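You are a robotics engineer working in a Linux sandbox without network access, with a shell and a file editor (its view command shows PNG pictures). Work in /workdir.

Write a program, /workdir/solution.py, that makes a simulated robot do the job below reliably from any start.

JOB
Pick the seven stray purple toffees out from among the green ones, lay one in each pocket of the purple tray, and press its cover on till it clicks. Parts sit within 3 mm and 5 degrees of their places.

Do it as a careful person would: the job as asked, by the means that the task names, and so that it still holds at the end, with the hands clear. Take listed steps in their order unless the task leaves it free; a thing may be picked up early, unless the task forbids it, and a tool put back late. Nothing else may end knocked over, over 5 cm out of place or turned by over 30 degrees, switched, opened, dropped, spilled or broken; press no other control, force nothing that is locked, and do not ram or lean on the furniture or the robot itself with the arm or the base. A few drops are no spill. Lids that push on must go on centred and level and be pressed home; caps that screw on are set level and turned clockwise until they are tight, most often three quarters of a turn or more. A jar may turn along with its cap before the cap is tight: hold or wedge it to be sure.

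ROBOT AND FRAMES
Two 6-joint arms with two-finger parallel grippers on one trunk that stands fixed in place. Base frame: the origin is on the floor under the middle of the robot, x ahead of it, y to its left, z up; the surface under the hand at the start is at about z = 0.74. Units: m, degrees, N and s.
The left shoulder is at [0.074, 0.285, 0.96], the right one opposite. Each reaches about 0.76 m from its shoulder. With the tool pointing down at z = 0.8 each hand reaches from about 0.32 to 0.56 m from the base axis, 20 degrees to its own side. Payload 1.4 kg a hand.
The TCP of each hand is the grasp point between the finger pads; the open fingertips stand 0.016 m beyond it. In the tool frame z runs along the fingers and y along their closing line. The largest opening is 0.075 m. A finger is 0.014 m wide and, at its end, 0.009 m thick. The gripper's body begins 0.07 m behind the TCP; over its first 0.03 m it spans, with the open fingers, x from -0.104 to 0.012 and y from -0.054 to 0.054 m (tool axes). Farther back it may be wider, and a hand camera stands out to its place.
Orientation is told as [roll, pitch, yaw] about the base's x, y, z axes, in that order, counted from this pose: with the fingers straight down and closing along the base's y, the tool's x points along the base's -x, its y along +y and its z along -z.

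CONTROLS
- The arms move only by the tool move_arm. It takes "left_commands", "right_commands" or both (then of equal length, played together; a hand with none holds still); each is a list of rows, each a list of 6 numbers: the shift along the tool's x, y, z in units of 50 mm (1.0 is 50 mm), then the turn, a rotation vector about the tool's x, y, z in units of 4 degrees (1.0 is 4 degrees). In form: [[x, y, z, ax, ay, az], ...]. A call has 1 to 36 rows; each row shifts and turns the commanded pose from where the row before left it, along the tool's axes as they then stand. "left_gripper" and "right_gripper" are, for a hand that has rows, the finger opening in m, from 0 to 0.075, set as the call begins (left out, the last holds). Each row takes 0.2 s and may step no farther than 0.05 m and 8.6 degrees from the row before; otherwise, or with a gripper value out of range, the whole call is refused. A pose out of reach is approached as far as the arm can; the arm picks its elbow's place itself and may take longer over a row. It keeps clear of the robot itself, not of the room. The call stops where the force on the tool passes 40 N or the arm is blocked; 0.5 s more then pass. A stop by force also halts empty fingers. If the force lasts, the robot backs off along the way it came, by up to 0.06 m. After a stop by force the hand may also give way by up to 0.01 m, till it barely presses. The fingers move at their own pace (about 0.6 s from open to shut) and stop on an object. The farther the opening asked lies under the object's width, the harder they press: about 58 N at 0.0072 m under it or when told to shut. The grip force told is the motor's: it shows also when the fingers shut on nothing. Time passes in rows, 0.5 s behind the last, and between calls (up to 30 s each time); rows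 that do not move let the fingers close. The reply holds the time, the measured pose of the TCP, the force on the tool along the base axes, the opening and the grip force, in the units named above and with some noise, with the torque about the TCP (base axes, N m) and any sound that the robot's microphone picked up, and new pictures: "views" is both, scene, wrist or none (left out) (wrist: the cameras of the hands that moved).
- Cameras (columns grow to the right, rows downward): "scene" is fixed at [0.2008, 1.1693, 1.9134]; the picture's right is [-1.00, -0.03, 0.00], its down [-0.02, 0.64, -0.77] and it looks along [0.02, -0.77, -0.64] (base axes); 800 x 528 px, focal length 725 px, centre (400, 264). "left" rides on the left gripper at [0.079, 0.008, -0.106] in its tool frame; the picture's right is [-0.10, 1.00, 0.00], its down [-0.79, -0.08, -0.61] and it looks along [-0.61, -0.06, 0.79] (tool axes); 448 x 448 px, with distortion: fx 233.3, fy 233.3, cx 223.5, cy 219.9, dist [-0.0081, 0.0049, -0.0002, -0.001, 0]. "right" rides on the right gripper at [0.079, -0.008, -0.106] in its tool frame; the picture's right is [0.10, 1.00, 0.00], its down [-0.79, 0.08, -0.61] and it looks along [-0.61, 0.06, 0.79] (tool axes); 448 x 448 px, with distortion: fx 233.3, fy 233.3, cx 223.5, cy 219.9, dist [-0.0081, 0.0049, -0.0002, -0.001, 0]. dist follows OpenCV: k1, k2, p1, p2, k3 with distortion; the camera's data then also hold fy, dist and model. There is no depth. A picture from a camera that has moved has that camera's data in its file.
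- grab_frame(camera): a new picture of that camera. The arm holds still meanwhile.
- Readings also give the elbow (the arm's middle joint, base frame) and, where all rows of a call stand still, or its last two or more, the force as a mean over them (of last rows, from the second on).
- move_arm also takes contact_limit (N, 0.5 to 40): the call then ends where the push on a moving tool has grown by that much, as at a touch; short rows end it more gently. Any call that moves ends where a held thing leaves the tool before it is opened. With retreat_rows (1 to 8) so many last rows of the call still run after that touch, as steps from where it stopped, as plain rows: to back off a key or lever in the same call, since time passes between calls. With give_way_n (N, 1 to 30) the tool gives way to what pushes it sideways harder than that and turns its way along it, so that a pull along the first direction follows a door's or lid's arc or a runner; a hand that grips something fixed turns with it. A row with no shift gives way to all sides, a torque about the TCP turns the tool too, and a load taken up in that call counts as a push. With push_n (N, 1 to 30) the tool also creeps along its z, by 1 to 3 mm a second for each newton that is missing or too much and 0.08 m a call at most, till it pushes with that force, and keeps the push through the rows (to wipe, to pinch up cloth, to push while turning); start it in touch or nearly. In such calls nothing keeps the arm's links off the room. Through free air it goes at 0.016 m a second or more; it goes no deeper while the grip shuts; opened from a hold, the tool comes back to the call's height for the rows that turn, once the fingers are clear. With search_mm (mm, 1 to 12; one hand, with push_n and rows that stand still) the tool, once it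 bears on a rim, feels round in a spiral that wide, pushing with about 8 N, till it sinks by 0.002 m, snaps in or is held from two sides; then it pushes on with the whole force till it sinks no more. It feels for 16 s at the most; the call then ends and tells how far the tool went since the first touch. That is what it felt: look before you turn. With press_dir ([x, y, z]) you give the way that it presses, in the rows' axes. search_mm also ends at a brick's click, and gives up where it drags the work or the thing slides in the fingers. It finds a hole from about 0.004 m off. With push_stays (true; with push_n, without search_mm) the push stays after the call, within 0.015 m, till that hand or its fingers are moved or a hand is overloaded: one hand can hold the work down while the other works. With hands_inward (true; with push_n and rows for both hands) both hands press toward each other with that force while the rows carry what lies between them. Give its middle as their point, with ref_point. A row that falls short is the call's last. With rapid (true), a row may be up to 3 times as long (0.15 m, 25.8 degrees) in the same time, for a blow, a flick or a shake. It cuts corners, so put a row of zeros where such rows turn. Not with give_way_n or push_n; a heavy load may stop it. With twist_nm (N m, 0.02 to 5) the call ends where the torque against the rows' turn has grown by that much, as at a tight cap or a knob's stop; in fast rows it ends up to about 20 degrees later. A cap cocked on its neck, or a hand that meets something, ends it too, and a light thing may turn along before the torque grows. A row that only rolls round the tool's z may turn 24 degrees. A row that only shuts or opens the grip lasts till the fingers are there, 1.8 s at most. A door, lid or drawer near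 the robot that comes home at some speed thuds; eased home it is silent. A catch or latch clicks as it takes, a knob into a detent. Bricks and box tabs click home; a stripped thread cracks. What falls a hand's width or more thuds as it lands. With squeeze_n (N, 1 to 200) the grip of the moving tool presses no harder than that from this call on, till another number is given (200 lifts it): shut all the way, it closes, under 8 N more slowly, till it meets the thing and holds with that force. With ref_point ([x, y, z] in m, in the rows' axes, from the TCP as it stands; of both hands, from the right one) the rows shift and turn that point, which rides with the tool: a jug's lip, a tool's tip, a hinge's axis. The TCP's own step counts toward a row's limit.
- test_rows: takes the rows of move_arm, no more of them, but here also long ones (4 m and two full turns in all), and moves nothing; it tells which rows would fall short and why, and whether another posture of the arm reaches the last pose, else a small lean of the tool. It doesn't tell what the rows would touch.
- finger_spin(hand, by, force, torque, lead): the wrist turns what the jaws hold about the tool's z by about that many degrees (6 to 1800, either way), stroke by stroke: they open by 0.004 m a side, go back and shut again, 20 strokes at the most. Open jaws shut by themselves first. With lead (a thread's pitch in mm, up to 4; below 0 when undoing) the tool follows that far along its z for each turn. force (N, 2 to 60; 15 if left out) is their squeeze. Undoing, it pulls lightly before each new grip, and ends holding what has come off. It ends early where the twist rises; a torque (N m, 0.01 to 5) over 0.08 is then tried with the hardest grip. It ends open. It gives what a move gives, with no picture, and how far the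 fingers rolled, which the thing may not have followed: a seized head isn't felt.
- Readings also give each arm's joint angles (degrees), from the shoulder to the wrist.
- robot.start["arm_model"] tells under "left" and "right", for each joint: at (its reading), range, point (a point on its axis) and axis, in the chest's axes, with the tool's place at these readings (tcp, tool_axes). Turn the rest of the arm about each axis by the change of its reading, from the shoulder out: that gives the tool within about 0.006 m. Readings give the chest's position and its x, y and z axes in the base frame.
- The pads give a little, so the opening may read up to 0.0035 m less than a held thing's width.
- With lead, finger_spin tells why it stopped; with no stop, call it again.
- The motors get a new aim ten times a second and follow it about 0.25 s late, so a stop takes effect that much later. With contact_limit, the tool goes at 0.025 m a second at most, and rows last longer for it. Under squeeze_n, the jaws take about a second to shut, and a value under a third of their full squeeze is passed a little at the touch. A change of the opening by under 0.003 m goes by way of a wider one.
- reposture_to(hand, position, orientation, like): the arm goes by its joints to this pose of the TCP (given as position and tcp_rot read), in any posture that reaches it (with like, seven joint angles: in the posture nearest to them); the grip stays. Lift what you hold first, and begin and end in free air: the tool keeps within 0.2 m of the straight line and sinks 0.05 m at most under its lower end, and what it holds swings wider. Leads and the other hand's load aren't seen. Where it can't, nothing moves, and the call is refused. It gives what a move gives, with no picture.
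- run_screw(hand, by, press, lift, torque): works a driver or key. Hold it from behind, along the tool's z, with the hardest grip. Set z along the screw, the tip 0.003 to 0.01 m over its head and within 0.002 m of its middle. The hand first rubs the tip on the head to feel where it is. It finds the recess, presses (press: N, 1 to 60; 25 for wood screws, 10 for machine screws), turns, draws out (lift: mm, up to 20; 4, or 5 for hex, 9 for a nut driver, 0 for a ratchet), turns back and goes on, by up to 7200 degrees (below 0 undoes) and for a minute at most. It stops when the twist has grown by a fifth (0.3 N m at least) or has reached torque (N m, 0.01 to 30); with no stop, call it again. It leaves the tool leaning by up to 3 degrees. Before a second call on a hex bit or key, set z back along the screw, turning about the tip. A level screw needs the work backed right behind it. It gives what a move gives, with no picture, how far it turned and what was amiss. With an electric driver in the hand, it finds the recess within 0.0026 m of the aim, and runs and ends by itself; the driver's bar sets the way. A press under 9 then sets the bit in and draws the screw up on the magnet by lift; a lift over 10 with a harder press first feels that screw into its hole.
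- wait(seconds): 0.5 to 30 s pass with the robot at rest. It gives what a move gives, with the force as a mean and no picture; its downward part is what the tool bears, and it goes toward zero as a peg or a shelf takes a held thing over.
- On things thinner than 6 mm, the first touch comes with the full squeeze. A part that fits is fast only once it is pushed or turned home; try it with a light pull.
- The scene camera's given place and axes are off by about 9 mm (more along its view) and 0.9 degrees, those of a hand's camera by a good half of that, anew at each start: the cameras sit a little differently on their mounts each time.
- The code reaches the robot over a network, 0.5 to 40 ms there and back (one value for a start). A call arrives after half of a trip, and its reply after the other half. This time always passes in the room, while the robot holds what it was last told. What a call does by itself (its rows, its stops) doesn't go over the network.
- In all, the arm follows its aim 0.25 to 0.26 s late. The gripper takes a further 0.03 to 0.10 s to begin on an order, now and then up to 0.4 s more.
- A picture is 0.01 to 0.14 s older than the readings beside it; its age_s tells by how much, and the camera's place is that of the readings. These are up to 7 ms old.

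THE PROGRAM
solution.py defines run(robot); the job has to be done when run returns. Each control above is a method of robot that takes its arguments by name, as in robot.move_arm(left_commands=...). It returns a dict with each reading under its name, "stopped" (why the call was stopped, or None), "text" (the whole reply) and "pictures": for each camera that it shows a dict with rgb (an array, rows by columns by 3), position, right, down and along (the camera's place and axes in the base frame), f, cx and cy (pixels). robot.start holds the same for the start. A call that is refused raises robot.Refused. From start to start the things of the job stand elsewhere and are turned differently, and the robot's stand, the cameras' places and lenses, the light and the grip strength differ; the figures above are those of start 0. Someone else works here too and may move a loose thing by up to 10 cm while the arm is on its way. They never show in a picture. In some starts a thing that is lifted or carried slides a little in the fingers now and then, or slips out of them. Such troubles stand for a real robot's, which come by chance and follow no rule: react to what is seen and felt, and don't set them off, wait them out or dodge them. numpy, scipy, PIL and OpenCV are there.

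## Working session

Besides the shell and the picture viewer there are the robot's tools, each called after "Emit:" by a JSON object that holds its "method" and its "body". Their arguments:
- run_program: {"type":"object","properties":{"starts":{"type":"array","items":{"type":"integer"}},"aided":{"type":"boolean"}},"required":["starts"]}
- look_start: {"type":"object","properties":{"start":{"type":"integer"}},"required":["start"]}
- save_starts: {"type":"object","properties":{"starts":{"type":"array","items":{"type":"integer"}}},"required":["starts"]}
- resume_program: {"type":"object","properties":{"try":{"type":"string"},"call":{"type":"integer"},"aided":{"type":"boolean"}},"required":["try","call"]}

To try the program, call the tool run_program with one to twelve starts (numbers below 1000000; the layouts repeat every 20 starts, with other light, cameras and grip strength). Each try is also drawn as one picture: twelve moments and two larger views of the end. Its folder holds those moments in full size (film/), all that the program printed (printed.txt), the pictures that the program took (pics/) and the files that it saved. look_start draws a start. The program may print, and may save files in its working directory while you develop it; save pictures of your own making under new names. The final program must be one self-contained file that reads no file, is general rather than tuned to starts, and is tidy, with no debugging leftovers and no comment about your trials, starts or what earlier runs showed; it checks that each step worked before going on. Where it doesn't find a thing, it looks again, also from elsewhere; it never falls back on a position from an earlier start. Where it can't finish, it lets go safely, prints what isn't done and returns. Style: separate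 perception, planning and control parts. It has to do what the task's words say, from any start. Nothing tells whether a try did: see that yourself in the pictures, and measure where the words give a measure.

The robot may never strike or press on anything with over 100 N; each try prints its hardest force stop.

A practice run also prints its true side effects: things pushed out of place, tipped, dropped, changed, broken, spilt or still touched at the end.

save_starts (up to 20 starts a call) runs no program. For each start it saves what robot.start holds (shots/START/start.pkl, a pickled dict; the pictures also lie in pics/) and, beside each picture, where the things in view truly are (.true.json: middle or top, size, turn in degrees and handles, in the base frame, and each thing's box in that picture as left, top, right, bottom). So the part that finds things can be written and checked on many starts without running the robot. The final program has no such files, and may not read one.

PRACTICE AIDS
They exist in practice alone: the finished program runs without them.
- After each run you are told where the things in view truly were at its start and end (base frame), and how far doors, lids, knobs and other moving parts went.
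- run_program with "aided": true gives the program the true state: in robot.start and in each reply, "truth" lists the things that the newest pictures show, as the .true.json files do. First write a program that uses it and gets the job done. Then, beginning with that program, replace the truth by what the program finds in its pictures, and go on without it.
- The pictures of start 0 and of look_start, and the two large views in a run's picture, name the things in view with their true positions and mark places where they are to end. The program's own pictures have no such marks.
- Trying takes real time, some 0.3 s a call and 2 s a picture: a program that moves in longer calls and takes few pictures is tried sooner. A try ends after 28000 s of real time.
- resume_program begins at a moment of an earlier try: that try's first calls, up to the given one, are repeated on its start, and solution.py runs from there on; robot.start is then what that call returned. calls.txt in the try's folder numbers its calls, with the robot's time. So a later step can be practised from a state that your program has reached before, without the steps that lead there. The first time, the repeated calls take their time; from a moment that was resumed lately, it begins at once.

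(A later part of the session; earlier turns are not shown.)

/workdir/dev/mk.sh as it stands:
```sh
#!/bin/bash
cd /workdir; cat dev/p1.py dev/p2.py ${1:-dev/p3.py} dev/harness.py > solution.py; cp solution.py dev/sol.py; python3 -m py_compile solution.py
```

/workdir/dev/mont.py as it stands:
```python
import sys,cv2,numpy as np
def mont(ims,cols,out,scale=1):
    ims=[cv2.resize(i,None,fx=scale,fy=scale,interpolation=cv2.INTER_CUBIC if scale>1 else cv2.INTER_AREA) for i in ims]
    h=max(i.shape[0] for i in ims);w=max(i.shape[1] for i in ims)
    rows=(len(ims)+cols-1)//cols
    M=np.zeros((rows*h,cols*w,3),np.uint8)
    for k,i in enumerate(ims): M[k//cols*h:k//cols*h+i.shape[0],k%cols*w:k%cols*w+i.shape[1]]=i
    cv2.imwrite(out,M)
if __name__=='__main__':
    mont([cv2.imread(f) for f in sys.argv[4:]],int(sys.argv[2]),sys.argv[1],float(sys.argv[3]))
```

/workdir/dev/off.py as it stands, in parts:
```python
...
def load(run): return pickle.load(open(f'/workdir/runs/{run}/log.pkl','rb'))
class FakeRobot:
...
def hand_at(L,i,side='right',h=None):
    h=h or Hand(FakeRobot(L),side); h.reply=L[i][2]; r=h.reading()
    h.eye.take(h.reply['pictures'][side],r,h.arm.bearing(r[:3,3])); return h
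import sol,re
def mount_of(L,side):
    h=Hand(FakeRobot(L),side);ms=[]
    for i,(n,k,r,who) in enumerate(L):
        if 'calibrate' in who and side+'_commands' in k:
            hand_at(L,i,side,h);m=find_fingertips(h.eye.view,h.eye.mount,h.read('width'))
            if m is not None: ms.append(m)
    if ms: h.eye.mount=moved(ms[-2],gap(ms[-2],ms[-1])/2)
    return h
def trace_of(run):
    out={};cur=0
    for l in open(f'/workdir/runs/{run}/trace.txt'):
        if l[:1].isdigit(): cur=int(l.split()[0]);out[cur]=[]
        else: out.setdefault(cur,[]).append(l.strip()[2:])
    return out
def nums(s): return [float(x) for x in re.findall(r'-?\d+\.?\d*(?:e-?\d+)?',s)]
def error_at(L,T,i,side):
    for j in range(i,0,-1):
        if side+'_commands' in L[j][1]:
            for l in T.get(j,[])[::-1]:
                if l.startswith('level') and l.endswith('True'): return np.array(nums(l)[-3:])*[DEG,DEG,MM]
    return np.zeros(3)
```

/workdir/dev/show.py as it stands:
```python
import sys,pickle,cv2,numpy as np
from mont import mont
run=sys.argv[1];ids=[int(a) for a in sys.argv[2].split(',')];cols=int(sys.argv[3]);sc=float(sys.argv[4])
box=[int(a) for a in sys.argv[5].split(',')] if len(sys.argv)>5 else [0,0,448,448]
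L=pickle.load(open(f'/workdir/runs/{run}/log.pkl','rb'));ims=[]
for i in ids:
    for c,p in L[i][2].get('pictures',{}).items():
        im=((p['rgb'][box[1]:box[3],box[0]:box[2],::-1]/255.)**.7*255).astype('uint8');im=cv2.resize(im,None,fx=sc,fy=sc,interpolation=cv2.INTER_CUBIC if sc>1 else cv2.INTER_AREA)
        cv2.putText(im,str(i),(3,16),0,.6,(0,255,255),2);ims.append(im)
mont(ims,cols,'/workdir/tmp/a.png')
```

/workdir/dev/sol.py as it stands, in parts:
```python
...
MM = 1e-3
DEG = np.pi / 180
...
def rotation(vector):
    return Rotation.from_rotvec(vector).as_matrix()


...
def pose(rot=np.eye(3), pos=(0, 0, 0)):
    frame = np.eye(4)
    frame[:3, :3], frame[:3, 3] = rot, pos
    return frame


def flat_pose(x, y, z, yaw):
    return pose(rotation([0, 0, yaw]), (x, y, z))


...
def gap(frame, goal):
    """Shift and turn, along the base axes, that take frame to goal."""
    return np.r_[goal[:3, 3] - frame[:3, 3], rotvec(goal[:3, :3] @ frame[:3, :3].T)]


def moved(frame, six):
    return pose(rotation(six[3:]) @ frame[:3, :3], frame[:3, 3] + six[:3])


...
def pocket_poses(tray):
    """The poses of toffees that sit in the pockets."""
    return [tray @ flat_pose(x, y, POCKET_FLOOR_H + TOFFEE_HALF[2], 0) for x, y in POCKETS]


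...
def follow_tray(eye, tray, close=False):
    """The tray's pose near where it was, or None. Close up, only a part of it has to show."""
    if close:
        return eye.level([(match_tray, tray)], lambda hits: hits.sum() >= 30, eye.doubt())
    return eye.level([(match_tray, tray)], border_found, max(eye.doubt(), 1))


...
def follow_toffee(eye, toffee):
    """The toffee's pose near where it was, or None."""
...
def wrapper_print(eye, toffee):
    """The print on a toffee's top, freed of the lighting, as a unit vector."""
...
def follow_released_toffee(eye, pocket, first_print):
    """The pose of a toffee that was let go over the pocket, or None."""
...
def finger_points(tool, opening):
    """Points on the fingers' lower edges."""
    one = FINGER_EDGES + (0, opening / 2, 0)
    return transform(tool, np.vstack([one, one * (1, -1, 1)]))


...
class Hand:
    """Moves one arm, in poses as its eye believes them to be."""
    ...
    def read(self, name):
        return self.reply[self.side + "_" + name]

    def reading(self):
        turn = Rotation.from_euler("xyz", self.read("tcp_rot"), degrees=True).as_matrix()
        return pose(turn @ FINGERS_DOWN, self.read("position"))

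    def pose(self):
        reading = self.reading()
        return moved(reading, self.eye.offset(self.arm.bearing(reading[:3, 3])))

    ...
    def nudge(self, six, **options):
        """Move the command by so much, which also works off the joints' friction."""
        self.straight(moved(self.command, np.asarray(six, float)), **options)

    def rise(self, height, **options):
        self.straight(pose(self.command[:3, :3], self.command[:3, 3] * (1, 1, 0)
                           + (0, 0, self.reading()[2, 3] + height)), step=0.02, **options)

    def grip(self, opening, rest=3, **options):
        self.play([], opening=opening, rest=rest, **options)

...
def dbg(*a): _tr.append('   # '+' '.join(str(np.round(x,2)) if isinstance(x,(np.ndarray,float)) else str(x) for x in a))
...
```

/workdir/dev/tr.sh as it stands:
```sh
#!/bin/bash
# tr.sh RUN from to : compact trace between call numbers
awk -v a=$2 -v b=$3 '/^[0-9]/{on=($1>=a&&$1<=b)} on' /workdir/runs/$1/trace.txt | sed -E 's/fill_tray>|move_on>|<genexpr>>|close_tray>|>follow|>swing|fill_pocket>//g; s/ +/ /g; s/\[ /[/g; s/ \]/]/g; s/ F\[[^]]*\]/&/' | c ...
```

```bash
cd /workdir; for s in 6 7; do echo; echo == $s; sed -E 's/np.float64//g; s/array//g; s/# places.*/pl/; s/ F\[.*//' tmp/s$s.txt | grep -v -E "misfit|POCKET" | tr '\n' '|' | sed 's/| # NEXT/\nNEXT/g; s/ # //g' | cut -c1-200; done
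```

```text
== 6
NEXT [281.96 17.8 750.74] 159.43|plan 23 (4, (27.6), 0.037, ([-15., 0., 0.]), (0.0006))|released [-1.75 2.25 0.75] 0.79
NEXT [364.03 -45.13 746.24] 87.86|plan 1 None| pl|plan 106 (0, 11.6, 0.037, ([15., -0., -0.]), (0.0042))
NEXT [295.55 10.04 752. ] 66.29|plan 0 None| pl| pl|slide ((-0.01), (0.0))
NEXT [285.55 10.04 752. ] 66.29|plan 4 (4, (20.9), 0.042, ([15., -0., -0.]), (0.0012))|175 216.5 recover>rise r [0.2961, 0.0048, 0.8335] [-18.9, 15.7, 155.3]
NEXT [382.77 92.64 752.64] 125.34|plan 20 (4, (16.5), 0.037, ([0., 0., 0.]), (0.0023))|released [0.75 1.5 0. ] 0.87
NEXT [472.03 18.63 752.53] 173.91|plan 198 (4, 13.6, 0.037, ([8., 0., 0.]), (0.0041))|released [-0.25 -0.25 2.25] 0.94
NEXT [ 244.93 -309.79 780.46] 175.3
NEXT [310.44 162.92 755.12] 163.57|plan 40 None| pl|plan 36 (0, (10.5), 0.042, ([-8., 0., -0.]), (0.0035))
NEXT [374.5 95.83 752. ] 81.16|plan 1 (0, (23.0), 0.037, ([0., 0., 0.]), (0.0004))|released [-1. 0.25 -1.5 ] 0.91
NEXT [473.56 135.09 748.37] -0.06| pl|plan 38 (0, 1.9, 0.042, ([0., 0., 0.]), (0.0081))
NEXT [373.73 91.64 752. ] 81.06|plan 0 None| pl|plan 62 (0, 4.7, 0.042, ([0., 0., 0.]), (0.0046))
NEXT [458.08 16.8 752. ] 21.05|plan 55 (3, 4.7, 0.042, ([0., 0., 0.]), (0.0045))|released [-0.5 2. -2.25] 0.77
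NEXT [412.15 191.47 749.36] 160.33| pl|plan 12 (0, 1.9, 0.042, ([0., 0., 0.]), (0.005))
NEXT [380.98 99.32 752. ] -99.31|plan 0 None| pl|plan 21 (0, (14.4), 0.037, ([0., 0., 0.]), (0.0025))
NEXT [458.82 22.24 752. ] 36.06|plan 76 None| pl|plan 44 (0, 5.5, 0.042, ([0., 0., 0.]), (0.0062))
NEXT [382.67 106.75 752. ] 81.67|plan 0 None| pl| pl|plan 0 None|slide ((0.005), (-0.01))
NEXT [387.67 96.75 752. ] 81.67|plan 0 None| pl|plan 51 (0, 4.0, 0.042, ([0., 0., 0.]), (0.0045))
NEXT [464.72 24.17 752. ] 36.72|plan 73 None| pl|plan 37 (0, 5.5, 0.042, ([0., 0., 0.]), (0.0053))
NEXT [395.07 99.58 752. ] 67.23|plan 0 None| pl|plan 62 (0, 3.2, 0.042, ([0., 0., 0.]), (0.0041))
NEXT [467.62 27.92 752. ] 67.52|plan 64 None| pl|plan 63 (0, 4.0, 0.042, ([0., 0., 0.]), (0.0082))
NEXT [395.49 99.54 752. ] 67.69|plan 0 None| pl| pl|plan 0 None|slide ((-0.005), (-0.01))
NEXT [390.49 89.54 752. ] 67.69|plan 0 None| pl|plan 34 (0, (7.0), 0.042, ([0., 0., 0.]), (0.0036))
NEXT [470.59 27.4 752. ] 67.79|plan 66 None| pl|plan 63 (0, 4.0, 0.042, ([0., 0., 0.]), (0.0079))
NEXT [395.49 98.6 752. ] 67.94|plan 0 None| pl| pl|plan 0 None|slide ((-0.005), (-0.01))
NEXT [390.49 88.6 752. ] 67.94|plan 0 None| pl| pl|plan 0 None|slide ((-0.01), (-0.005))
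NEXT [380.49 83.6 752. ] 67.94|plan 0 None| pl| pl|plan 0 None|slide ((-0.01), (-0.005))
NEXT [370.49 78.6 752. ] 67.94|plan 0 None| pl| pl|plan 1 (0, (24.8), 0.037, ([0., 0., 0.]), (0.0004))
NEXT [472.07 13.19 752. ] 68.72|plan 59 (0, 1.4, 0.042, ([0., 0., 0.]), (0.0042))|released [-0.5 0.75 0.75] 0.84
NEXT [ 261.03 -286.81 777.58] 85.15|plan 140 (0, 2.9, 0.042, ([0., 0., 0.]), (0.0096))|1234 1638.1 recover>rise r [0.2775, -0.2897, 0.8349] [0.2, 12.1, -4.5]
NEXT [ 269.93 -251.69 761.87] 86.88|plan 140 (0, 2.9, 0.042, ([0., 0., 0.]), (0.0083))|1291 1715.6 recover>rise r [0.2845, -0.2414, 0.8384] [1.2, 11.0, -4.6]
NEXT [ 264.31 -247.07 777.22] 85.02|plan 140 (0, 2.9, 0.042, ([0., 0., 0.]), (0.0095))|1318 1750.0 recover>rise r [0.2808, -0.2397, 0.8357] [1.4, 11.5, -4.0]
NEXT [ 270.28 -327.41 772.53] 84.12|plan 140 (0, 2.9, 0.042, ([0., 0., 0.]), (0.0124))|released [ 0. -0.5 1.5] 0.97
NEXT [ 278.15 -330.99 759.38] 85.64|plan 0 None| pl|plan 140 (0, 0.4, 0.042, ([0., 0., 0.]), (0.0088))|1385 1832.5 recover>rise r [0.2653, -0.2846, 0.8392] [0.4, 6.3, -4.3]
NEXT [ 277.9 -330.71 760.41] 85.31|plan 0 None| pl|plan 0 None|slide None
NEXT [298.6 8.27 750.72] 67.89|plan 3 (1, (28.7), 0.042, ([15., -0., -0.]), (0.0042))|1446 1913.8 recover>rise r [0.3012, 0.0072, 0.8185] [-18.1, 15.1, 165.0]|

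== 7
NEXT [ 234.14 -279.72 752.14] 165.16|plan 96 (0, (11.2), 0.042, ([-8., 0., -0.]), (0.004))|released [ 0.5 -2.25 0. ] 0.89
NEXT [ 245.68 -134.59 753.73] 169.25|plan 42 (0, 7.2, 0.042, ([-8., 0., -0.]), (0.0048))|released [ 0.5 -2.25 0. ] 0.86
NEXT [ 319.76 -333.99 751.24] 94.18|plan 65 (0, (18.9), 0.037, ([15., 0., 0.]), (0.0028))|released [-1.5 -1.5 0.75] 0.88
NEXT [ 321.67 -196.36 752.6 ] 131.16|plan 21 (0, 3.2, 0.042, ([0., 0., 0.]), (0.0072))|released [-0.25 -1. -1.5 ] 0.88
NEXT [342.69 -97.25 750.82] 166.16|plan 12 None| pl|plan 8 None| pl|plan 12 None|slide None|slide None
NEXT [ 422.18 -259.48 742.34] 0.4|plan 154 (0, (7.4), 0.042, ([15., 0., 0.]), (0.0038))|released [0. 1. 0.75] 0.9
NEXT [ 408. -142.78 747.35] 5.83|plan 37 (0, 1.1, 0.042, ([0., 0., 0.]), (0.0047))|released [ 1. -1.5 -0.75] 0.89
NEXT [340.29 -96.33 751.01] 166.1|plan 13 None| pl|plan 8 None| pl|plan 12 None|slide None|slide None
NEXT [340.47 -95.27 750.2 ] 166.15|slide None|slide None|plan 14 None| pl|plan 8 None| pl|plan 13 None
NEXT [339.93 -95.2 750.32] 166.24|plan 14 None| pl|plan 8 None| pl|plan 14 None|slide None|slide None
NEXT [339.96 -95.48 750.47] 166.13|plan 15 None| pl|plan 8 None| pl|plan 15 None|slide None|slide None
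NEXT [ 322.4 -594.91 776.19] 113.14|plan 140 (0, 0.4, 0.042, ([0., 0., 0.]), (0.0144))|507 706.0 recover>rise r [0.3293, -0.5994, 0.8265] [-2.8, 8.8, -157.9]
NEXT [340.29 -95.04 751.07] 166.13|slide None|slide None|plan 15 None| pl|plan 8 None| pl|plan 15 None
NEXT [340.2 -95.44 750.33] 166.3|plan 15 None| pl|plan 8 None| pl|plan 15 None|slide None|slide None|
```

```bash
cd /workdir; cat dev/harness.py | tail -6 | cut -c1-200; grep -n "NEXT" runs/018_start3/trace.txt | head -4; awk '/NEXT/{n++} n==1' runs/018_start3/trace.txt | sed -E 's/move_on>|<genexpr>>|>follow|>swing|fill_pocket>//g; s/ +/ /g' | cut -c1-150 | grep -v -E "# held|bin score"
```

```text
        _pk.dump(spy.log,open('log.pkl','wb')); open('trace.txt','w').write('\n'.join(_tr)+'\n')
_maps=[]
def dbg_map(s,blue,taken):
    import os
    if os.path.exists('calls.txt') or 'runs' in os.getcwd():
        _maps.append(0); im=np.dstack([np.clip(np.nan_to_num(blue)*200,0,255)]*3).astype('uint8'); im[...,2]=np.maximum(im[...,2],taken*140); cv2.imwrite(f'map{len(_maps):02d}.png',im)
21:   # NEXT [ 253.67 -109.18  749.81] 168.03
116:   # NEXT [ 342.96 -159.78  748.72] 97.04
207:   # NEXT [ 269.11 -102.23  752.  ] -104.94
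256:   # NEXT [ 259.11 -107.23  752.  ] -104.94
 # NEXT [ 253.67 -109.18 749.81] 168.03
16 26.2 plan>examine>look_at r [0.2668, -0.0959, 0.8297] [2.0, 5.2, 44.7] F[1.1, 0.9, -0.3] w0.0037 g0.0 
 # toffees [([255, -109, 751], 0.94), ([343, -159, 751], 0.92), ([260, 39, 751], 0.94), ([439, -80, 750], 0.89)]
 # level match_bin 5 [347.38 -42.14 740. ] -89.98 74 136 [-2.4 -4.66 -2.99] True
 # toffees [([255, -109, 752], 0.94), ([343, -159, 752], 0.97), ([260, 39, 751], 0.94), ([439, -80, 751], 0.89)]
 # level match_bin 5 [347.38 -42.14 740. ] -89.98 74 136 [-2.4 -4.66 -2.99] True
 # toffees [([255, -109, 752], 0.94)]
 # plan 86 (3, np.float64(16.2), 0.042, array([-8., -0., 0.]), np.float64(0.0023))
18 31.6 pick r [0.2555, -0.1166, 0.8319] [12.3, 17.2, 78.6] F[-1.0, -0.3, 1.0] w0.0416 g0.1 
 # toffee [ 256.17 -111.74 755.05] 167.72 0.94
20 33.6 pick>go r [0.2557, -0.119, 0.7977] [12.6, 17.3, 78.8] F[0.2, 1.1, -0.3] w0.0416 g0.0 
 # toffee [ 256.67 -112.4 756.79] 167.44 0.83
 # steer [ 0.58 -0.93 -5.69 -0.05 0.25 -0.08]
22 35.1 pick>steer>nudge r [0.2568, -0.1196, 0.7918] [12.9, 17.3, 79.0] F[-0.2, 0.4, 0.6] w0.0416 g0.1 
23 35.9 pick>steer>nudge r [0.2568, -0.1196, 0.7918] [12.9, 17.3, 79.0] F[-0.1, 0.3, 0.2] w0.0416 g0.0 
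 # toffee [ 256.64 -111.48 756.44] 167.39 0.94
 # steer [-0.56 0.59 -0.13 -0.08 -0.02 -0.25]
 # toffee [ 256.64 -111.46 756.42] 167.39 0.94
 # steer [ -0.56 0.61 -10.16 -0.08 -0.02 -0.25]
25 37.6 pick>steer>nudge r [0.2546, -0.1203, 0.7813] [13.0, 17.8, 78.8] F[-1.0, -0.9, 0.6] w0.0416 g0.1 
26 38.4 pick>steer>nudge r [0.2546, -0.1203, 0.7812] [13.0, 17.8, 78.8] F[-0.7, -1.6, 0.5] w0.0416 g0.1 
 # toffee [ 255.97 -110.75 756.73] 167.55 0.94
 # steer [ 0.99 2.02 0.75 0.35 -0.22 0.18]
 # toffee [ 255.98 -110.64 756.6 ] 167.56 0.94
 # steer [ 1. 2.13 -8.38 0.35 -0.22 0.19]
28 40.1 pick>reach_down>steer>nudge r [0.256, -0.1186, 0.7738] [13.0, 17.6, 78.9] F[-1.2, -0.4, 0.3] w0.0416 g0.0 
 # toffee [ 255.65 -110.59 756.77] 167.7 0.92
 # steer [-0.71 0.48 -0.81 0.16 -0.18 0.21]
29 40.9 pick>grip r [0.2572, -0.1178, 0.7736] [12.8, 17.2, 78.9] F[2.6, 2.6, 1.1] w0.0338 g0.0 
32 43.3 pick>nudge r [0.2531, -0.1181, 0.7672] [5.6, 17.5, 78.9] F[1.7, 1.1, -1.3] w0.0338 g0.0 
 # toffee [ 255.53 -110.77 755.29] 166.78 0.92
 # steer [ 0.73 0.12 1.91 -0.11 -0.74 -0.57]
34 46.0 pick>grip r [0.2532, -0.1181, 0.7677] [5.3, 17.5, 78.7] F[-0.7, -1.1, 0.1] w0.0305 g15.4 
 # toffee [ 254.94 -110.27 755.49] 166.56 0.83
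 # grip [-0.13 8.13 9.12] planned [-0. 7.41 10.83]
36 48.1 pick>rise r [0.2535, -0.1187, 0.8317] [5.4, 17.7, 78.7] F[0.4, -0.2, -1.5] w0.0305 g16.1 
38 52.0 put_in_pocket r [0.2241, -0.2745, 0.826] [1.8, 25.7, -0.1] F[0.0, 0.5, -0.4] w0.0305 g16.6 
 # level match_tray 1 [ 235.94 -349.72 740. ] -91.81 239 370 [ -1.47 -5.36 -10.4 ] True
40 54.0 put_in_pocket>go r [0.1957, -0.2809, 0.8012] [1.4, 25.9, -0.7] F[-0.2, -0.1, 0.4] w0.0303 g16.5 
 # level match_tray 1 [ 236.63 -351.48 740. ] -91.83 168 370 [ -1.35 -5.46 -10.28] True
 # steer [ 0.67 -3.08 -11.11 -0.33 0.04 0.05]
42 55.8 put_in_pocket>steer>nudge r [0.1964, -0.284, 0.7898] [1.1, 25.8, -0.9] F[0.5, 0.4, 1.0] w0.0303 g16.0 
 # level match_tray 1 [ 236.32 -351.51 740. ] -91.93 149 370 [ -1.33 -5.51 -10.37] True
 # steer [-0.22 0.07 0.38 0.03 0.16 0.04]
 # level match_tray 1 [ 236.32 -351.51 740. ] -91.94 149 370 [ -1.32 -5.51 -10.37] True
 # steer [-0.22 0.07 -7.62 0.03 0.17 0.04]
44 57.4 put_in_pocket>steer>nudge r [0.1962, -0.284, 0.7823] [1.0, 25.9, -0.9] F[-1.1, 0.7, 1.2] w0.0303 g16.9 
 # level match_tray 1 [ 236.66 -351.24 740. ] -91.84 141 370 [ -1.28 -5.44 -10.46] True
 # steer [ 0.21 0.27 -0.03 0.09 -0.01 0.1 ]
46 58.9 put_in_pocket>steer>nudge r [0.1963, -0.2841, 0.7814] [1.0, 25.9, -0.9] F[0.3, 0.6, 0.1] w0.0303 g16.5 
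 # level match_tray 1 [ 236.72 -351.3 740. ] -91.84 141 370 [ -1.27 -5.45 -10.42] True
 # steer [ 0.17 0.31 0.83 0.09 -0.01 0.1 ]
48 60.4 put_in_pocket>steer>nudge r [0.1962, -0.284, 0.7814] [1.2, 25.9, -0.4] F[0.4, -0.5, -0.4] w0.0303 g16.4 
 # level match_tray 1 [ 236.73 -350.86 740. ] -91.7 142 370 [ -1.29 -5.45 -10.38] True
 # steer [ 0.12 0.55 0.79 -0.04 -0. -0.18]
50 62.0 put_in_pocket>steer>nudge r [0.1962, -0.284, 0.7814] [1.2, 25.9, -0.4] F[0.6, -0.2, -0.6] w0.0303 g16.4 
 # level match_tray 1 [ 236.73 -350.86 740. ] -91.69 142 370 [ -1.29 -5.45 -10.39] True
 # steer [ 0.11 0.55 0.8 -0.04 -0.01 -0.18]
52 63.5 put_in_pocket>steer>nudge r [0.1963, -0.2838, 0.7815] [1.1, 25.9, -0.9] F[-0.4, 1.0, -0.6] w0.0303 g16.7 
 # level match_tray 1 [ 236.8 -351. 740. ] -91.83 141 370 [ -1.36 -5.44 -10.36] True
 # steer [0.24 0.31 0.67 0.07 0. 0.15]
54 65.0 put_in_pocket>steer>nudge r [0.196, -0.2837, 0.7819] [1.1, 26.0, -0.9] F[-0.3, -0.4, -1.5] w0.0303 g16.2 
 # level match_tray 1 [ 236.71 -350.9 740. ] -91.82 140 370 [ -1.39 -5.44 -10.36] True
 # steer [ 0.43 0.29 0.27 0.09 -0.1 0.17]
 # level match_tray 1 [ 236.71 -350.91 740. ] -91.81 140 370 [ -1.41 -5.43 -10.38] True
 # steer [ 0.43 0.29 0.29 0.11 -0.1 0.17]
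56 66.6 put_in_pocket>steer>nudge r [0.1963, -0.2834, 0.7825] [1.0, 26.1, -0.8] F[-0.1, 0.6, -0.3] w0.0303 g16.2 
 # level match_tray 1 [ 236.91 -350.57 740. ] -91.64 141 370 [ -1.39 -5.46 -10.65] True
 # steer [ 0.13 0.21 -0.04 0.18 -0.18 0.21]
 # misfit [-0.28 0.96 7.69] [ 0.11 -9.42 -179.7 ]
58 68.6 put_in_pocket>grip r [0.1962, -0.2833, 0.783] [1.1, 26.2, -0.5] F[-0.9, -0.1, -0.5] w0.0363 g0.1 
 # level match_tray 1 [ 236.87 -350.61 740. ] -91.7 131 370 [ -1.37 -5.49 -10.58] True
 # released [-2. 2.5 0. ] 0.94
 # POCKET 0
59 70.2 put_in_pocket>rise r [0.1961, -0.2833, 0.8446] [1.1, 26.2, -0.5] F[-0.1, -0.9, -1.7] w0.0363 g0.1 
62 73.8 inspect_tray>look_at r [0.3077, -0.3657, 0.8496] [1.8, 25.4, -14.5] F[0.4, -0.2, -0.4] w0.0051 g0.0 
63 74.6 inspect_tray>look_at r [0.3077, -0.3657, 0.8496] [1.8, 25.4, -14.5] F[0.3, -0.5, -0.1] w0.0051 g0.0 
 # level match_tray 1 [ 243.75 -341.25 740. ] -91.81 286 370 [ -0.93 -5.01 -10.92] True
 # pocket 0.0 0 0.88164556 0.77
 # ['filled', 'empty', 'empty', 'empty', 'empty', 'empty', 'empty']
```

```bash
cd /workdir/dev; cat > an24.py <<'E'
import sys,re,numpy as np
from off import *
def table(run):
    L=load(run);T=trace_of(run);grip=mis=plan=None
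    for i in sorted(T):
        for l in T[i]:
            if l.startswith('plan') and 'None' not in l: plan=l
            if l.startswith('grip'): grip=nums(l); gi=i
            if l.startswith('misfit'): mis=nums(l); mi=i
            if l.startswith('released'):
                r=nums(l); rv=np.array(mis[3:]); P=rotation(rv*DEG)
                flip=P[0,0]<0; tilt=np.arcsin(P[2,1])/DEG
                m=P@np.array(mis[:3]); m=m*([-1,-1,1] if flip else 1)
                # heading sign: toffee +y vs tool forward
                rot=np.array(L[i][2]['right_tcp_rot']); 
                sgn=1 if flip else -1   # tray yaw ~-90: tray +y = forward ; unflipped toffee +y = forward
                f=-sgn
                dh=(np.array(L[i][2]['right_position'])-L[mi][2]['right_position'])*1000
                ent=re.search(r'array\(\[(.*?)\]',plan).group(1).split(',')[0]
                print(run[4:],i,'along %5.1f z %4.1f tilt %5.1f entry %4s'%(grip[1]*f,grip[2],-tilt*f,ent),'hover %4.1f'%m[2],'pre',(m[:2]*f).round(1),'moved(right,fwd)',((np.array(r[:2])-m[:2])*f).round(1),'turn',r[2],'hand',dh.round(1),'w',L[mi][2]['right_width'])
for run in sys.argv[1:]: table(run)
E
python3 an24.py 018_start3 018_start6 018_start0 018_start7
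```

```text
start3 58 along  -8.1 z  9.1 tilt   6.0 entry  -8. hover  7.7 pre [ 0.3 -0.2] moved(right,fwd) [ 1.7 -2.3] turn 0.0 hand [-0.1  0.1  0.5] w 0.0303
start3 496 along  -3.1 z 10.3 tilt   2.0 entry  -8. hover  5.2 pre [-0.1 -0.1] moved(right,fwd) [-0.1 -0.4] turn -0.75 hand [ 0.  -0.2  0. ] w 0.0303
start3 532 along  -2.2 z  9.6 tilt   0.0 entry   0. hover  6.6 pre [ 0.1 -0.2] moved(right,fwd) [0.4 1.9] turn -2.25 hand [0.1 0.3 0. ] w 0.0304
start3 577 along  -6.0 z 12.8 tilt   8.0 entry -15. hover  4.7 pre [0.6 0.2] moved(right,fwd) [-2.4 -3.7] turn 2.25 hand [-0.3  0.7 -0.8] w 0.0307
start3 658 along   4.7 z 10.1 tilt   0.0 entry   0. hover  6.7 pre [0.3 0.4] moved(right,fwd) [-1.3  0.1] turn 2.25 hand [-0.1  0.2  0. ] w 0.0305
start3 701 along   1.1 z 11.9 tilt   4.0 entry   0. hover  5.4 pre [0.6 0.1] moved(right,fwd) [ 0.2 -0.3] turn -0.75 hand [-0.4  0.4  0.1] w 0.0304
start3 1325 along  -5.2 z 11.6 tilt   6.0 entry -15. hover  7.0 pre [0.3 0.5] moved(right,fwd) [-1.6 -3.5] turn 1.5 hand [-1.   0.  -0.3] w 0.0304
start6 61 along -10.0 z  8.5 tilt   6.0 entry -15. hover  7.8 pre [0.8 0.3] moved(right,fwd) [ 1.  -2.6] turn 0.75 hand [ 1.   0.5 -0.5] w 0.0302
start6 215 along   8.6 z  8.6 tilt   4.0 entry   0. hover  7.8 pre [-0.5  1.1] moved(right,fwd) [-0.3 -2.6] turn 0.0 hand [-0.7  0.9 -0.4] w 0.0302
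start6 264 along  12.4 z  8.5 tilt   0.0 entry   8. hover  7.8 pre [-0.3  0.5] moved(right,fwd) [ 0.5 -0.2] turn 2.25 hand [1.1 0.4 1. ] w 0.0302
start6 362 along  20.6 z  9.8 tilt  -0.0 entry   0. hover  7.4 pre [-0.  -0.2] moved(right,fwd) [-1.   0.4] turn -1.5 hand [-0.9  0.2 -0.2] w 0.0303
start6 526 along   7.4 z  8.4 tilt  -0.0 entry   0. hover  2.0 pre [0.2 0.8] moved(right,fwd) [-0.7  1.2] turn -2.25 hand [-0.6  0.2  0. ] w 0.0303
start6 1208 along   2.4 z 10.2 tilt   4.0 entry   0. hover  5.3 pre [-0.2  0.9] moved(right,fwd) [-0.3 -0.2] turn 0.75 hand [-1.2  0.   0.4] w 0.0303
start6 1356 along  13.6 z 11.7 tilt   0.0 entry   0. hover  5.2 pre [-0.   0.4] moved(right,fwd) [0.  0.1] turn 1.5 hand [-0.1 -0.1 -0.1] w 0.0304
start0 52 along  -7.7 z 10.8 tilt   4.0 entry -15. hover  6.6 pre [0.  1.2] moved(right,fwd) [-0.3 -1.7] turn 0.0 hand [-0.4  0.1 -0.5] w 0.0304
start0 95 along -14.0 z  9.8 tilt   6.0 entry  15. hover  7.8 pre [0.  1.2] moved(right,fwd) [-0.5 -1.7] turn 0.75 hand [-0.8  0.  -0.8] w 0.0306
start0 161 along -16.3 z  9.1 tilt   2.0 entry   0. hover  7.7 pre [-0.3  0.8] moved(right,fwd) [-1.5  1.2] turn 0.0 hand [ 0.1 -0.1  0.1] w 0.0304
start0 198 along   0.5 z 10.5 tilt   0.0 entry   0. hover  5.6 pre [-0.1 -0.1] moved(right,fwd) [-0.4  0.3] turn 0.75 hand [-0.1  0.   0. ] w 0.0304
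start0 235 along   3.3 z 10.2 tilt  -0.0 entry  15. hover  6.4 pre [0.2 0.6] moved(right,fwd) [-1.5  0.9] turn -0.75 hand [ 0.3  0.1 -0.5] w 0.0307
start0 397 along  -3.8 z  7.7 tilt   0.0 entry   0. hover  9.3 pre [0.2 0. ] moved(right,fwd) [0.1 0.2] turn -0.75 hand [-0.7 -0.2 -0.8] w 0.0303
start0 566 along  -1.0 z  9.4 tilt  -0.0 entry   0. hover 12.2 pre [-0.7 -0.8] moved(right,fwd) [-0.   2.5] turn 1.5 hand [ 0.1 -0.3  0.2] w 0.0305
start7 55 along   3.4 z  8.2 tilt   0.0 entry  -8. hover  8.4 pre [-0.2  0.3] moved(right,fwd) [-0.3  2. ] turn 0.0 hand [ 0.4 -0.1 -1.5] w 0.0302
start7 100 along  -6.7 z 10.0 tilt   0.0 entry  -8. hover  5.6 pre [-0.6 -0.1] moved(right,fwd) [0.1 2.3] turn 0.0 hand [-0.2 -0.2  0.2] w 0.0302
start7 145 along  -3.2 z  8.5 tilt   0.0 entry  15. hover  7.1 pre [ 0.4 -0.5] moved(right,fwd) [1. 2.] turn 0.75 hand [ 0.5 -0.8 -0.2] w 0.0305
start7 181 along  -1.4 z  9.6 tilt   0.0 entry   0. hover  7.4 pre [0.7 0.3] moved(right,fwd) [-0.4  0.7] turn -1.5 hand [-1.   0.3 -1.1] w 0.0301
start7 275 along   2.2 z 11.6 tilt  -0.0 entry  15. hover  5.3 pre [0.  0.3] moved(right,fwd) [-0.   0.7] turn 0.75 hand [-0.1 -0.5 -0.3] w 0.0302
start7 319 along  -2.8 z  9.6 tilt   0.0 entry   0. hover  6.8 pre [-0.6  0.4] moved(right,fwd) [-0.4  1.1] turn -0.75 hand [ 0.  -0.5 -0.5] w 0.0303
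```

```bash
cd /workdir/dev; python3 show.py 018_start3 34,56,58 3 2.0 100,0,330,260
```

```text
(no output)
```

View /workdir/tmp/a.png

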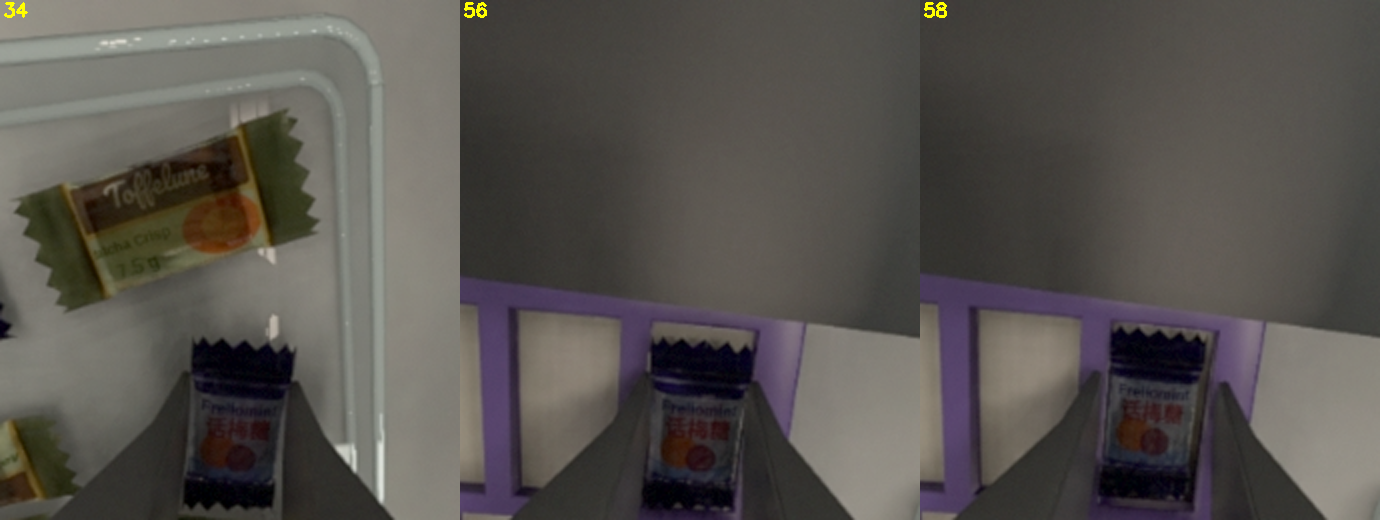

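```bash
cd /workdir
cat > dev/e14.py <<'E'


def run(robot):
    import pickle, sys
    sys.path.insert(0, '/workdir/dev')
    import off
    run = '018_start3'
    L = off.load(run); T = off.trace_of(run)
    h0 = off.mount_of(L, 'right')
    off.hand_at(L, 34, 'right', h0); h0.eye.error = off.error_at(L, T, 34, 'right')
    toffee = off.follow_toffee(h0.eye, flat_pose(.25494, -.11027, .7555, 166.56 * DEG))
    first = off.wrapper_print(h0.eye, toffee)
    hand = Hand(off.FakeRobot(L), 'right'); hand.robot = robot; hand.reply = robot.start; hand.command = hand.reading()
    hand.eye.mount = h0.eye.mount; hand.eye.error = off.error_at(L, T, 56, 'right')
    tray = flat_pose(.23687, -.35061, .74, -91.7 * DEG)
    def look():
        nonlocal tray
        tray = follow_tray(hand.eye, tray, True)
        pocket = pocket_poses(tray)[0] @ flat_pose(0, 0, 0, np.pi)
        t = follow_released_toffee(hand.eye, pocket, first)
        dbg('tips', (finger_points(hand.pose(), hand.read('width'))[:, 2].min() - .754) / MM)
        return gap(t, pocket) * (1, 1, 0, 0, 0, 0)
    hand.grip(36.3 * MM, rest=1); look()
    for w in (29.5, 28):
        hand.grip(w * MM, rest=4, squeeze_n=4); e = look()
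        hand.nudge(e * 1.3); e = look()
        hand.nudge(e * 1.0); e = look()
        hand.grip(36 * MM); look()
    hand.rise(0.06)
E
sed -i 's/def mount_of(L,side):/def mount_of(L,side):/; s/if .calibrate. in who and side+._commands. in k:/if "calibrate" in who and side+"_commands" in k and r.get("pictures"):/' dev/off.py; grep -n calibrate dev/off.py; dev/mk.sh; cp dev/sol.py /tmp/sol_keep.py; dev/mk.sh dev/e14.py; cp /tmp/sol_keep.py dev/sol.py
```

```text
15:        if "calibrate" in who and side+"_commands" in k and r.get("pictures"):
```

Emit:
{"method": "resume_program", "body": {"try": "018_start3", "call": 58}}

```text
start 3: the program ran to its end; ended at 91 s after 20 calls; force stops 0; side effects: none; picture: runs/019_start3/film.png
truly, at the start (base frame, m): tasting tray middle [0.241, -0.348, 0.747], turned -88.0 degrees; purple toffee middle [0.252, 0.051, 0.752], turned 175.0 degrees; purple toffee middle [0.255, -0.096, 0.752], turned 171.0 degrees; purple toffee middle [0.344, 0.096, 0.752], turned -8.0 degrees; purple toffee middle [0.334, -0.004, 0.752], turned 137.0 degrees; purple toffee middle [0.346, -0.141, 0.752], turned -80.0 degrees; purple toffee middle [0.413, 0.055, 0.752], turned 12.0 degrees; purple toffee middle [0.435, -0.057, 0.752], turned -174.0 degrees; tray cover middle [0.511, -0.36, 0.765], turned 128.0 degrees; green toffee middle [0.273, -0.049, 0.752], turned -103.0 degrees; green toffee middle [0.256, 0.0, 0.752], turned 80.0 degrees; green toffee middle [0.346, -0.088, 0.752], turned -84.0 degrees; green toffee middle [0.356, -0.052, 0.752], turned 96.0 degrees; low sweet bin middle [0.344, -0.024, 0.765], turned -87.0 degrees; green toffee middle [0.267, -0.159, 0.752], turned 102.0 degrees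; green toffee middle [0.327, 0.048, 0.752], turned -93.0 degrees
truly, at the end (base frame, m): tasting tray middle [0.241, -0.348, 0.747], turned -88.0 degrees; purple toffee middle [0.252, 0.051, 0.752], turned 175.0 degrees; purple toffee middle [0.198, -0.283, 0.754], turned 95.0 degrees; purple toffee middle [0.344, 0.096, 0.752], turned -8.0 degrees; purple toffee middle [0.334, -0.004, 0.752], turned 137.0 degrees; purple toffee middle [0.346, -0.141, 0.752], turned -80.0 degrees; purple toffee middle [0.413, 0.055, 0.752], turned 12.0 degrees; purple toffee middle [0.435, -0.057, 0.752], turned -174.0 degrees; tray cover middle [0.511, -0.36, 0.765], turned 128.0 degrees; green toffee middle [0.267, -0.159, 0.752], turned 102.0 degrees; green toffee middle [0.346, -0.088, 0.752], turned -84.0 degrees; green toffee middle [0.273, -0.049, 0.752], turned -103.0 degrees; lollipop sign middle [0.385, 0.24, 0.807], turned -90.0 degrees; green toffee middle [0.433, -0.154, 0.752], turned -91.0 degrees; stand post middle [0.293, 0.205, 0.795], turned -90.0 degrees; green toffee middle [0.356, -0.052, 0.752], turned 96.0 degrees
```

```bash
cd /workdir && dev/tr.sh 019_start3 1 100 130 | grep -v level
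```

```text
2 71.2 grip r [0.1966, -0.2833, 0.7829] [0.9, 26.3, -0.9] F[-0.1, -1.0, -0.2] w0.0361 g0.1 
 # released [0.5 5. 3.75] 0.91
 # tips 2.39
4 73.9 grip r [0.1967, -0.2834, 0.7833] [1.1, 26.1, -0.6] F[0.7, -0.2, -0.2] w0.0293 g0.0 
 # released [0.25 5. 3.75] 0.91
 # tips 2.97
6 75.7 nudge r [0.205, -0.2833, 0.7842] [1.2, 25.6, -0.6] F[-1.0, -0.1, 1.0] w0.0293 g0.0 
 # released [0.5 5. 4.5] 0.9
 # tips 4.12
8 77.4 nudge r [0.2095, -0.2836, 0.7839] [1.3, 25.7, -0.5] F[-0.5, 0.0, 0.1] w0.0293 g0.0 
 # released [0.25 4.75 4.5] 0.9
 # tips 3.62
10 79.8 grip r [0.2095, -0.2837, 0.7838] [1.3, 25.7, -0.6] F[0.6, 0.1, 1.2] w0.0363 g0.1 
 # released [0.25 4.75 4.5] 0.91
 # tips 3.62
12 83.2 grip r [0.2094, -0.2843, 0.7837] [1.2, 25.7, -0.6] F[0.6, 0.1, -0.2] w0.0282 g0.1 
 # released [-0.5 4.75 3.75] 0.9
 # tips 3.61
14 85.0 nudge r [0.2151, -0.2841, 0.7838] [1.3, 25.3, -0.5] F[-0.3, 0.5, -0.1] w0.0282 g0.0 
 # released [-0.5 4.75 3.75] 0.91
 # tips 3.73
16 86.8 nudge r [0.2204, -0.2837, 0.7834] [1.1, 25.7, -0.4] F[0.1, -0.4, 0.0] w0.0282 g0.0 
 # released [-0.5 4.75 3.75] 0.91
 # tips 3.28
18 89.0 grip r [0.2204, -0.2838, 0.7834] [1.1, 25.7, -0.5] F[-0.3, 1.3, 0.1] w0.0364 g0.0 
 # released [-0.5 4.75 3.] 0.9
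 # tips 3.25
20 91.5 rise r [0.219, -0.2836, 0.8432] [1.1, 26.2, -0.5] F[-0.4, -0.8, -0.7] w0.0364 g0.0 
```

```bash
cd /workdir; ls; ls dev; wc -l dev/p1.py dev/p2.py dev/p3.py dev/harness.py
```

```text
__pycache__
dev
pics
runs
shots
solution.py
start0
tmp
__pycache__
an10.py
an11.py
an12.py
an13.py
an14.py
an15.py
an16.py
an17.py
an18.py
an19.py
an20.py
an21.py
an22.py
an23.py
an24.py
an3.py
an6.py
an9.py
base.py
core.py
e1.py
e10.py
e11.py
e12.py
e13.py
e14.py
e2.py
e3.py
e4.py
e5.py
e6.py
e7.py
e8.py
e9.py
ed.py
fit0.py
grips.py
harness.py
kin.py
mk.sh
mont.py
off.py
p1.py
p1_old.py
p1_v1.py
p1_v2.py
p2.py
p2_old.py
p2_v1.py
p2_v2.py
p3.py
p3_v1.py
p3_v2.py
plan20.py
plot.py
reach.py
rect.py
show.py
sol.py
tips.py
tr.sh
  737 dev/p1.py
  412 dev/p2.py
  463 dev/p3.py
   33 dev/harness.py
 1645 total
```

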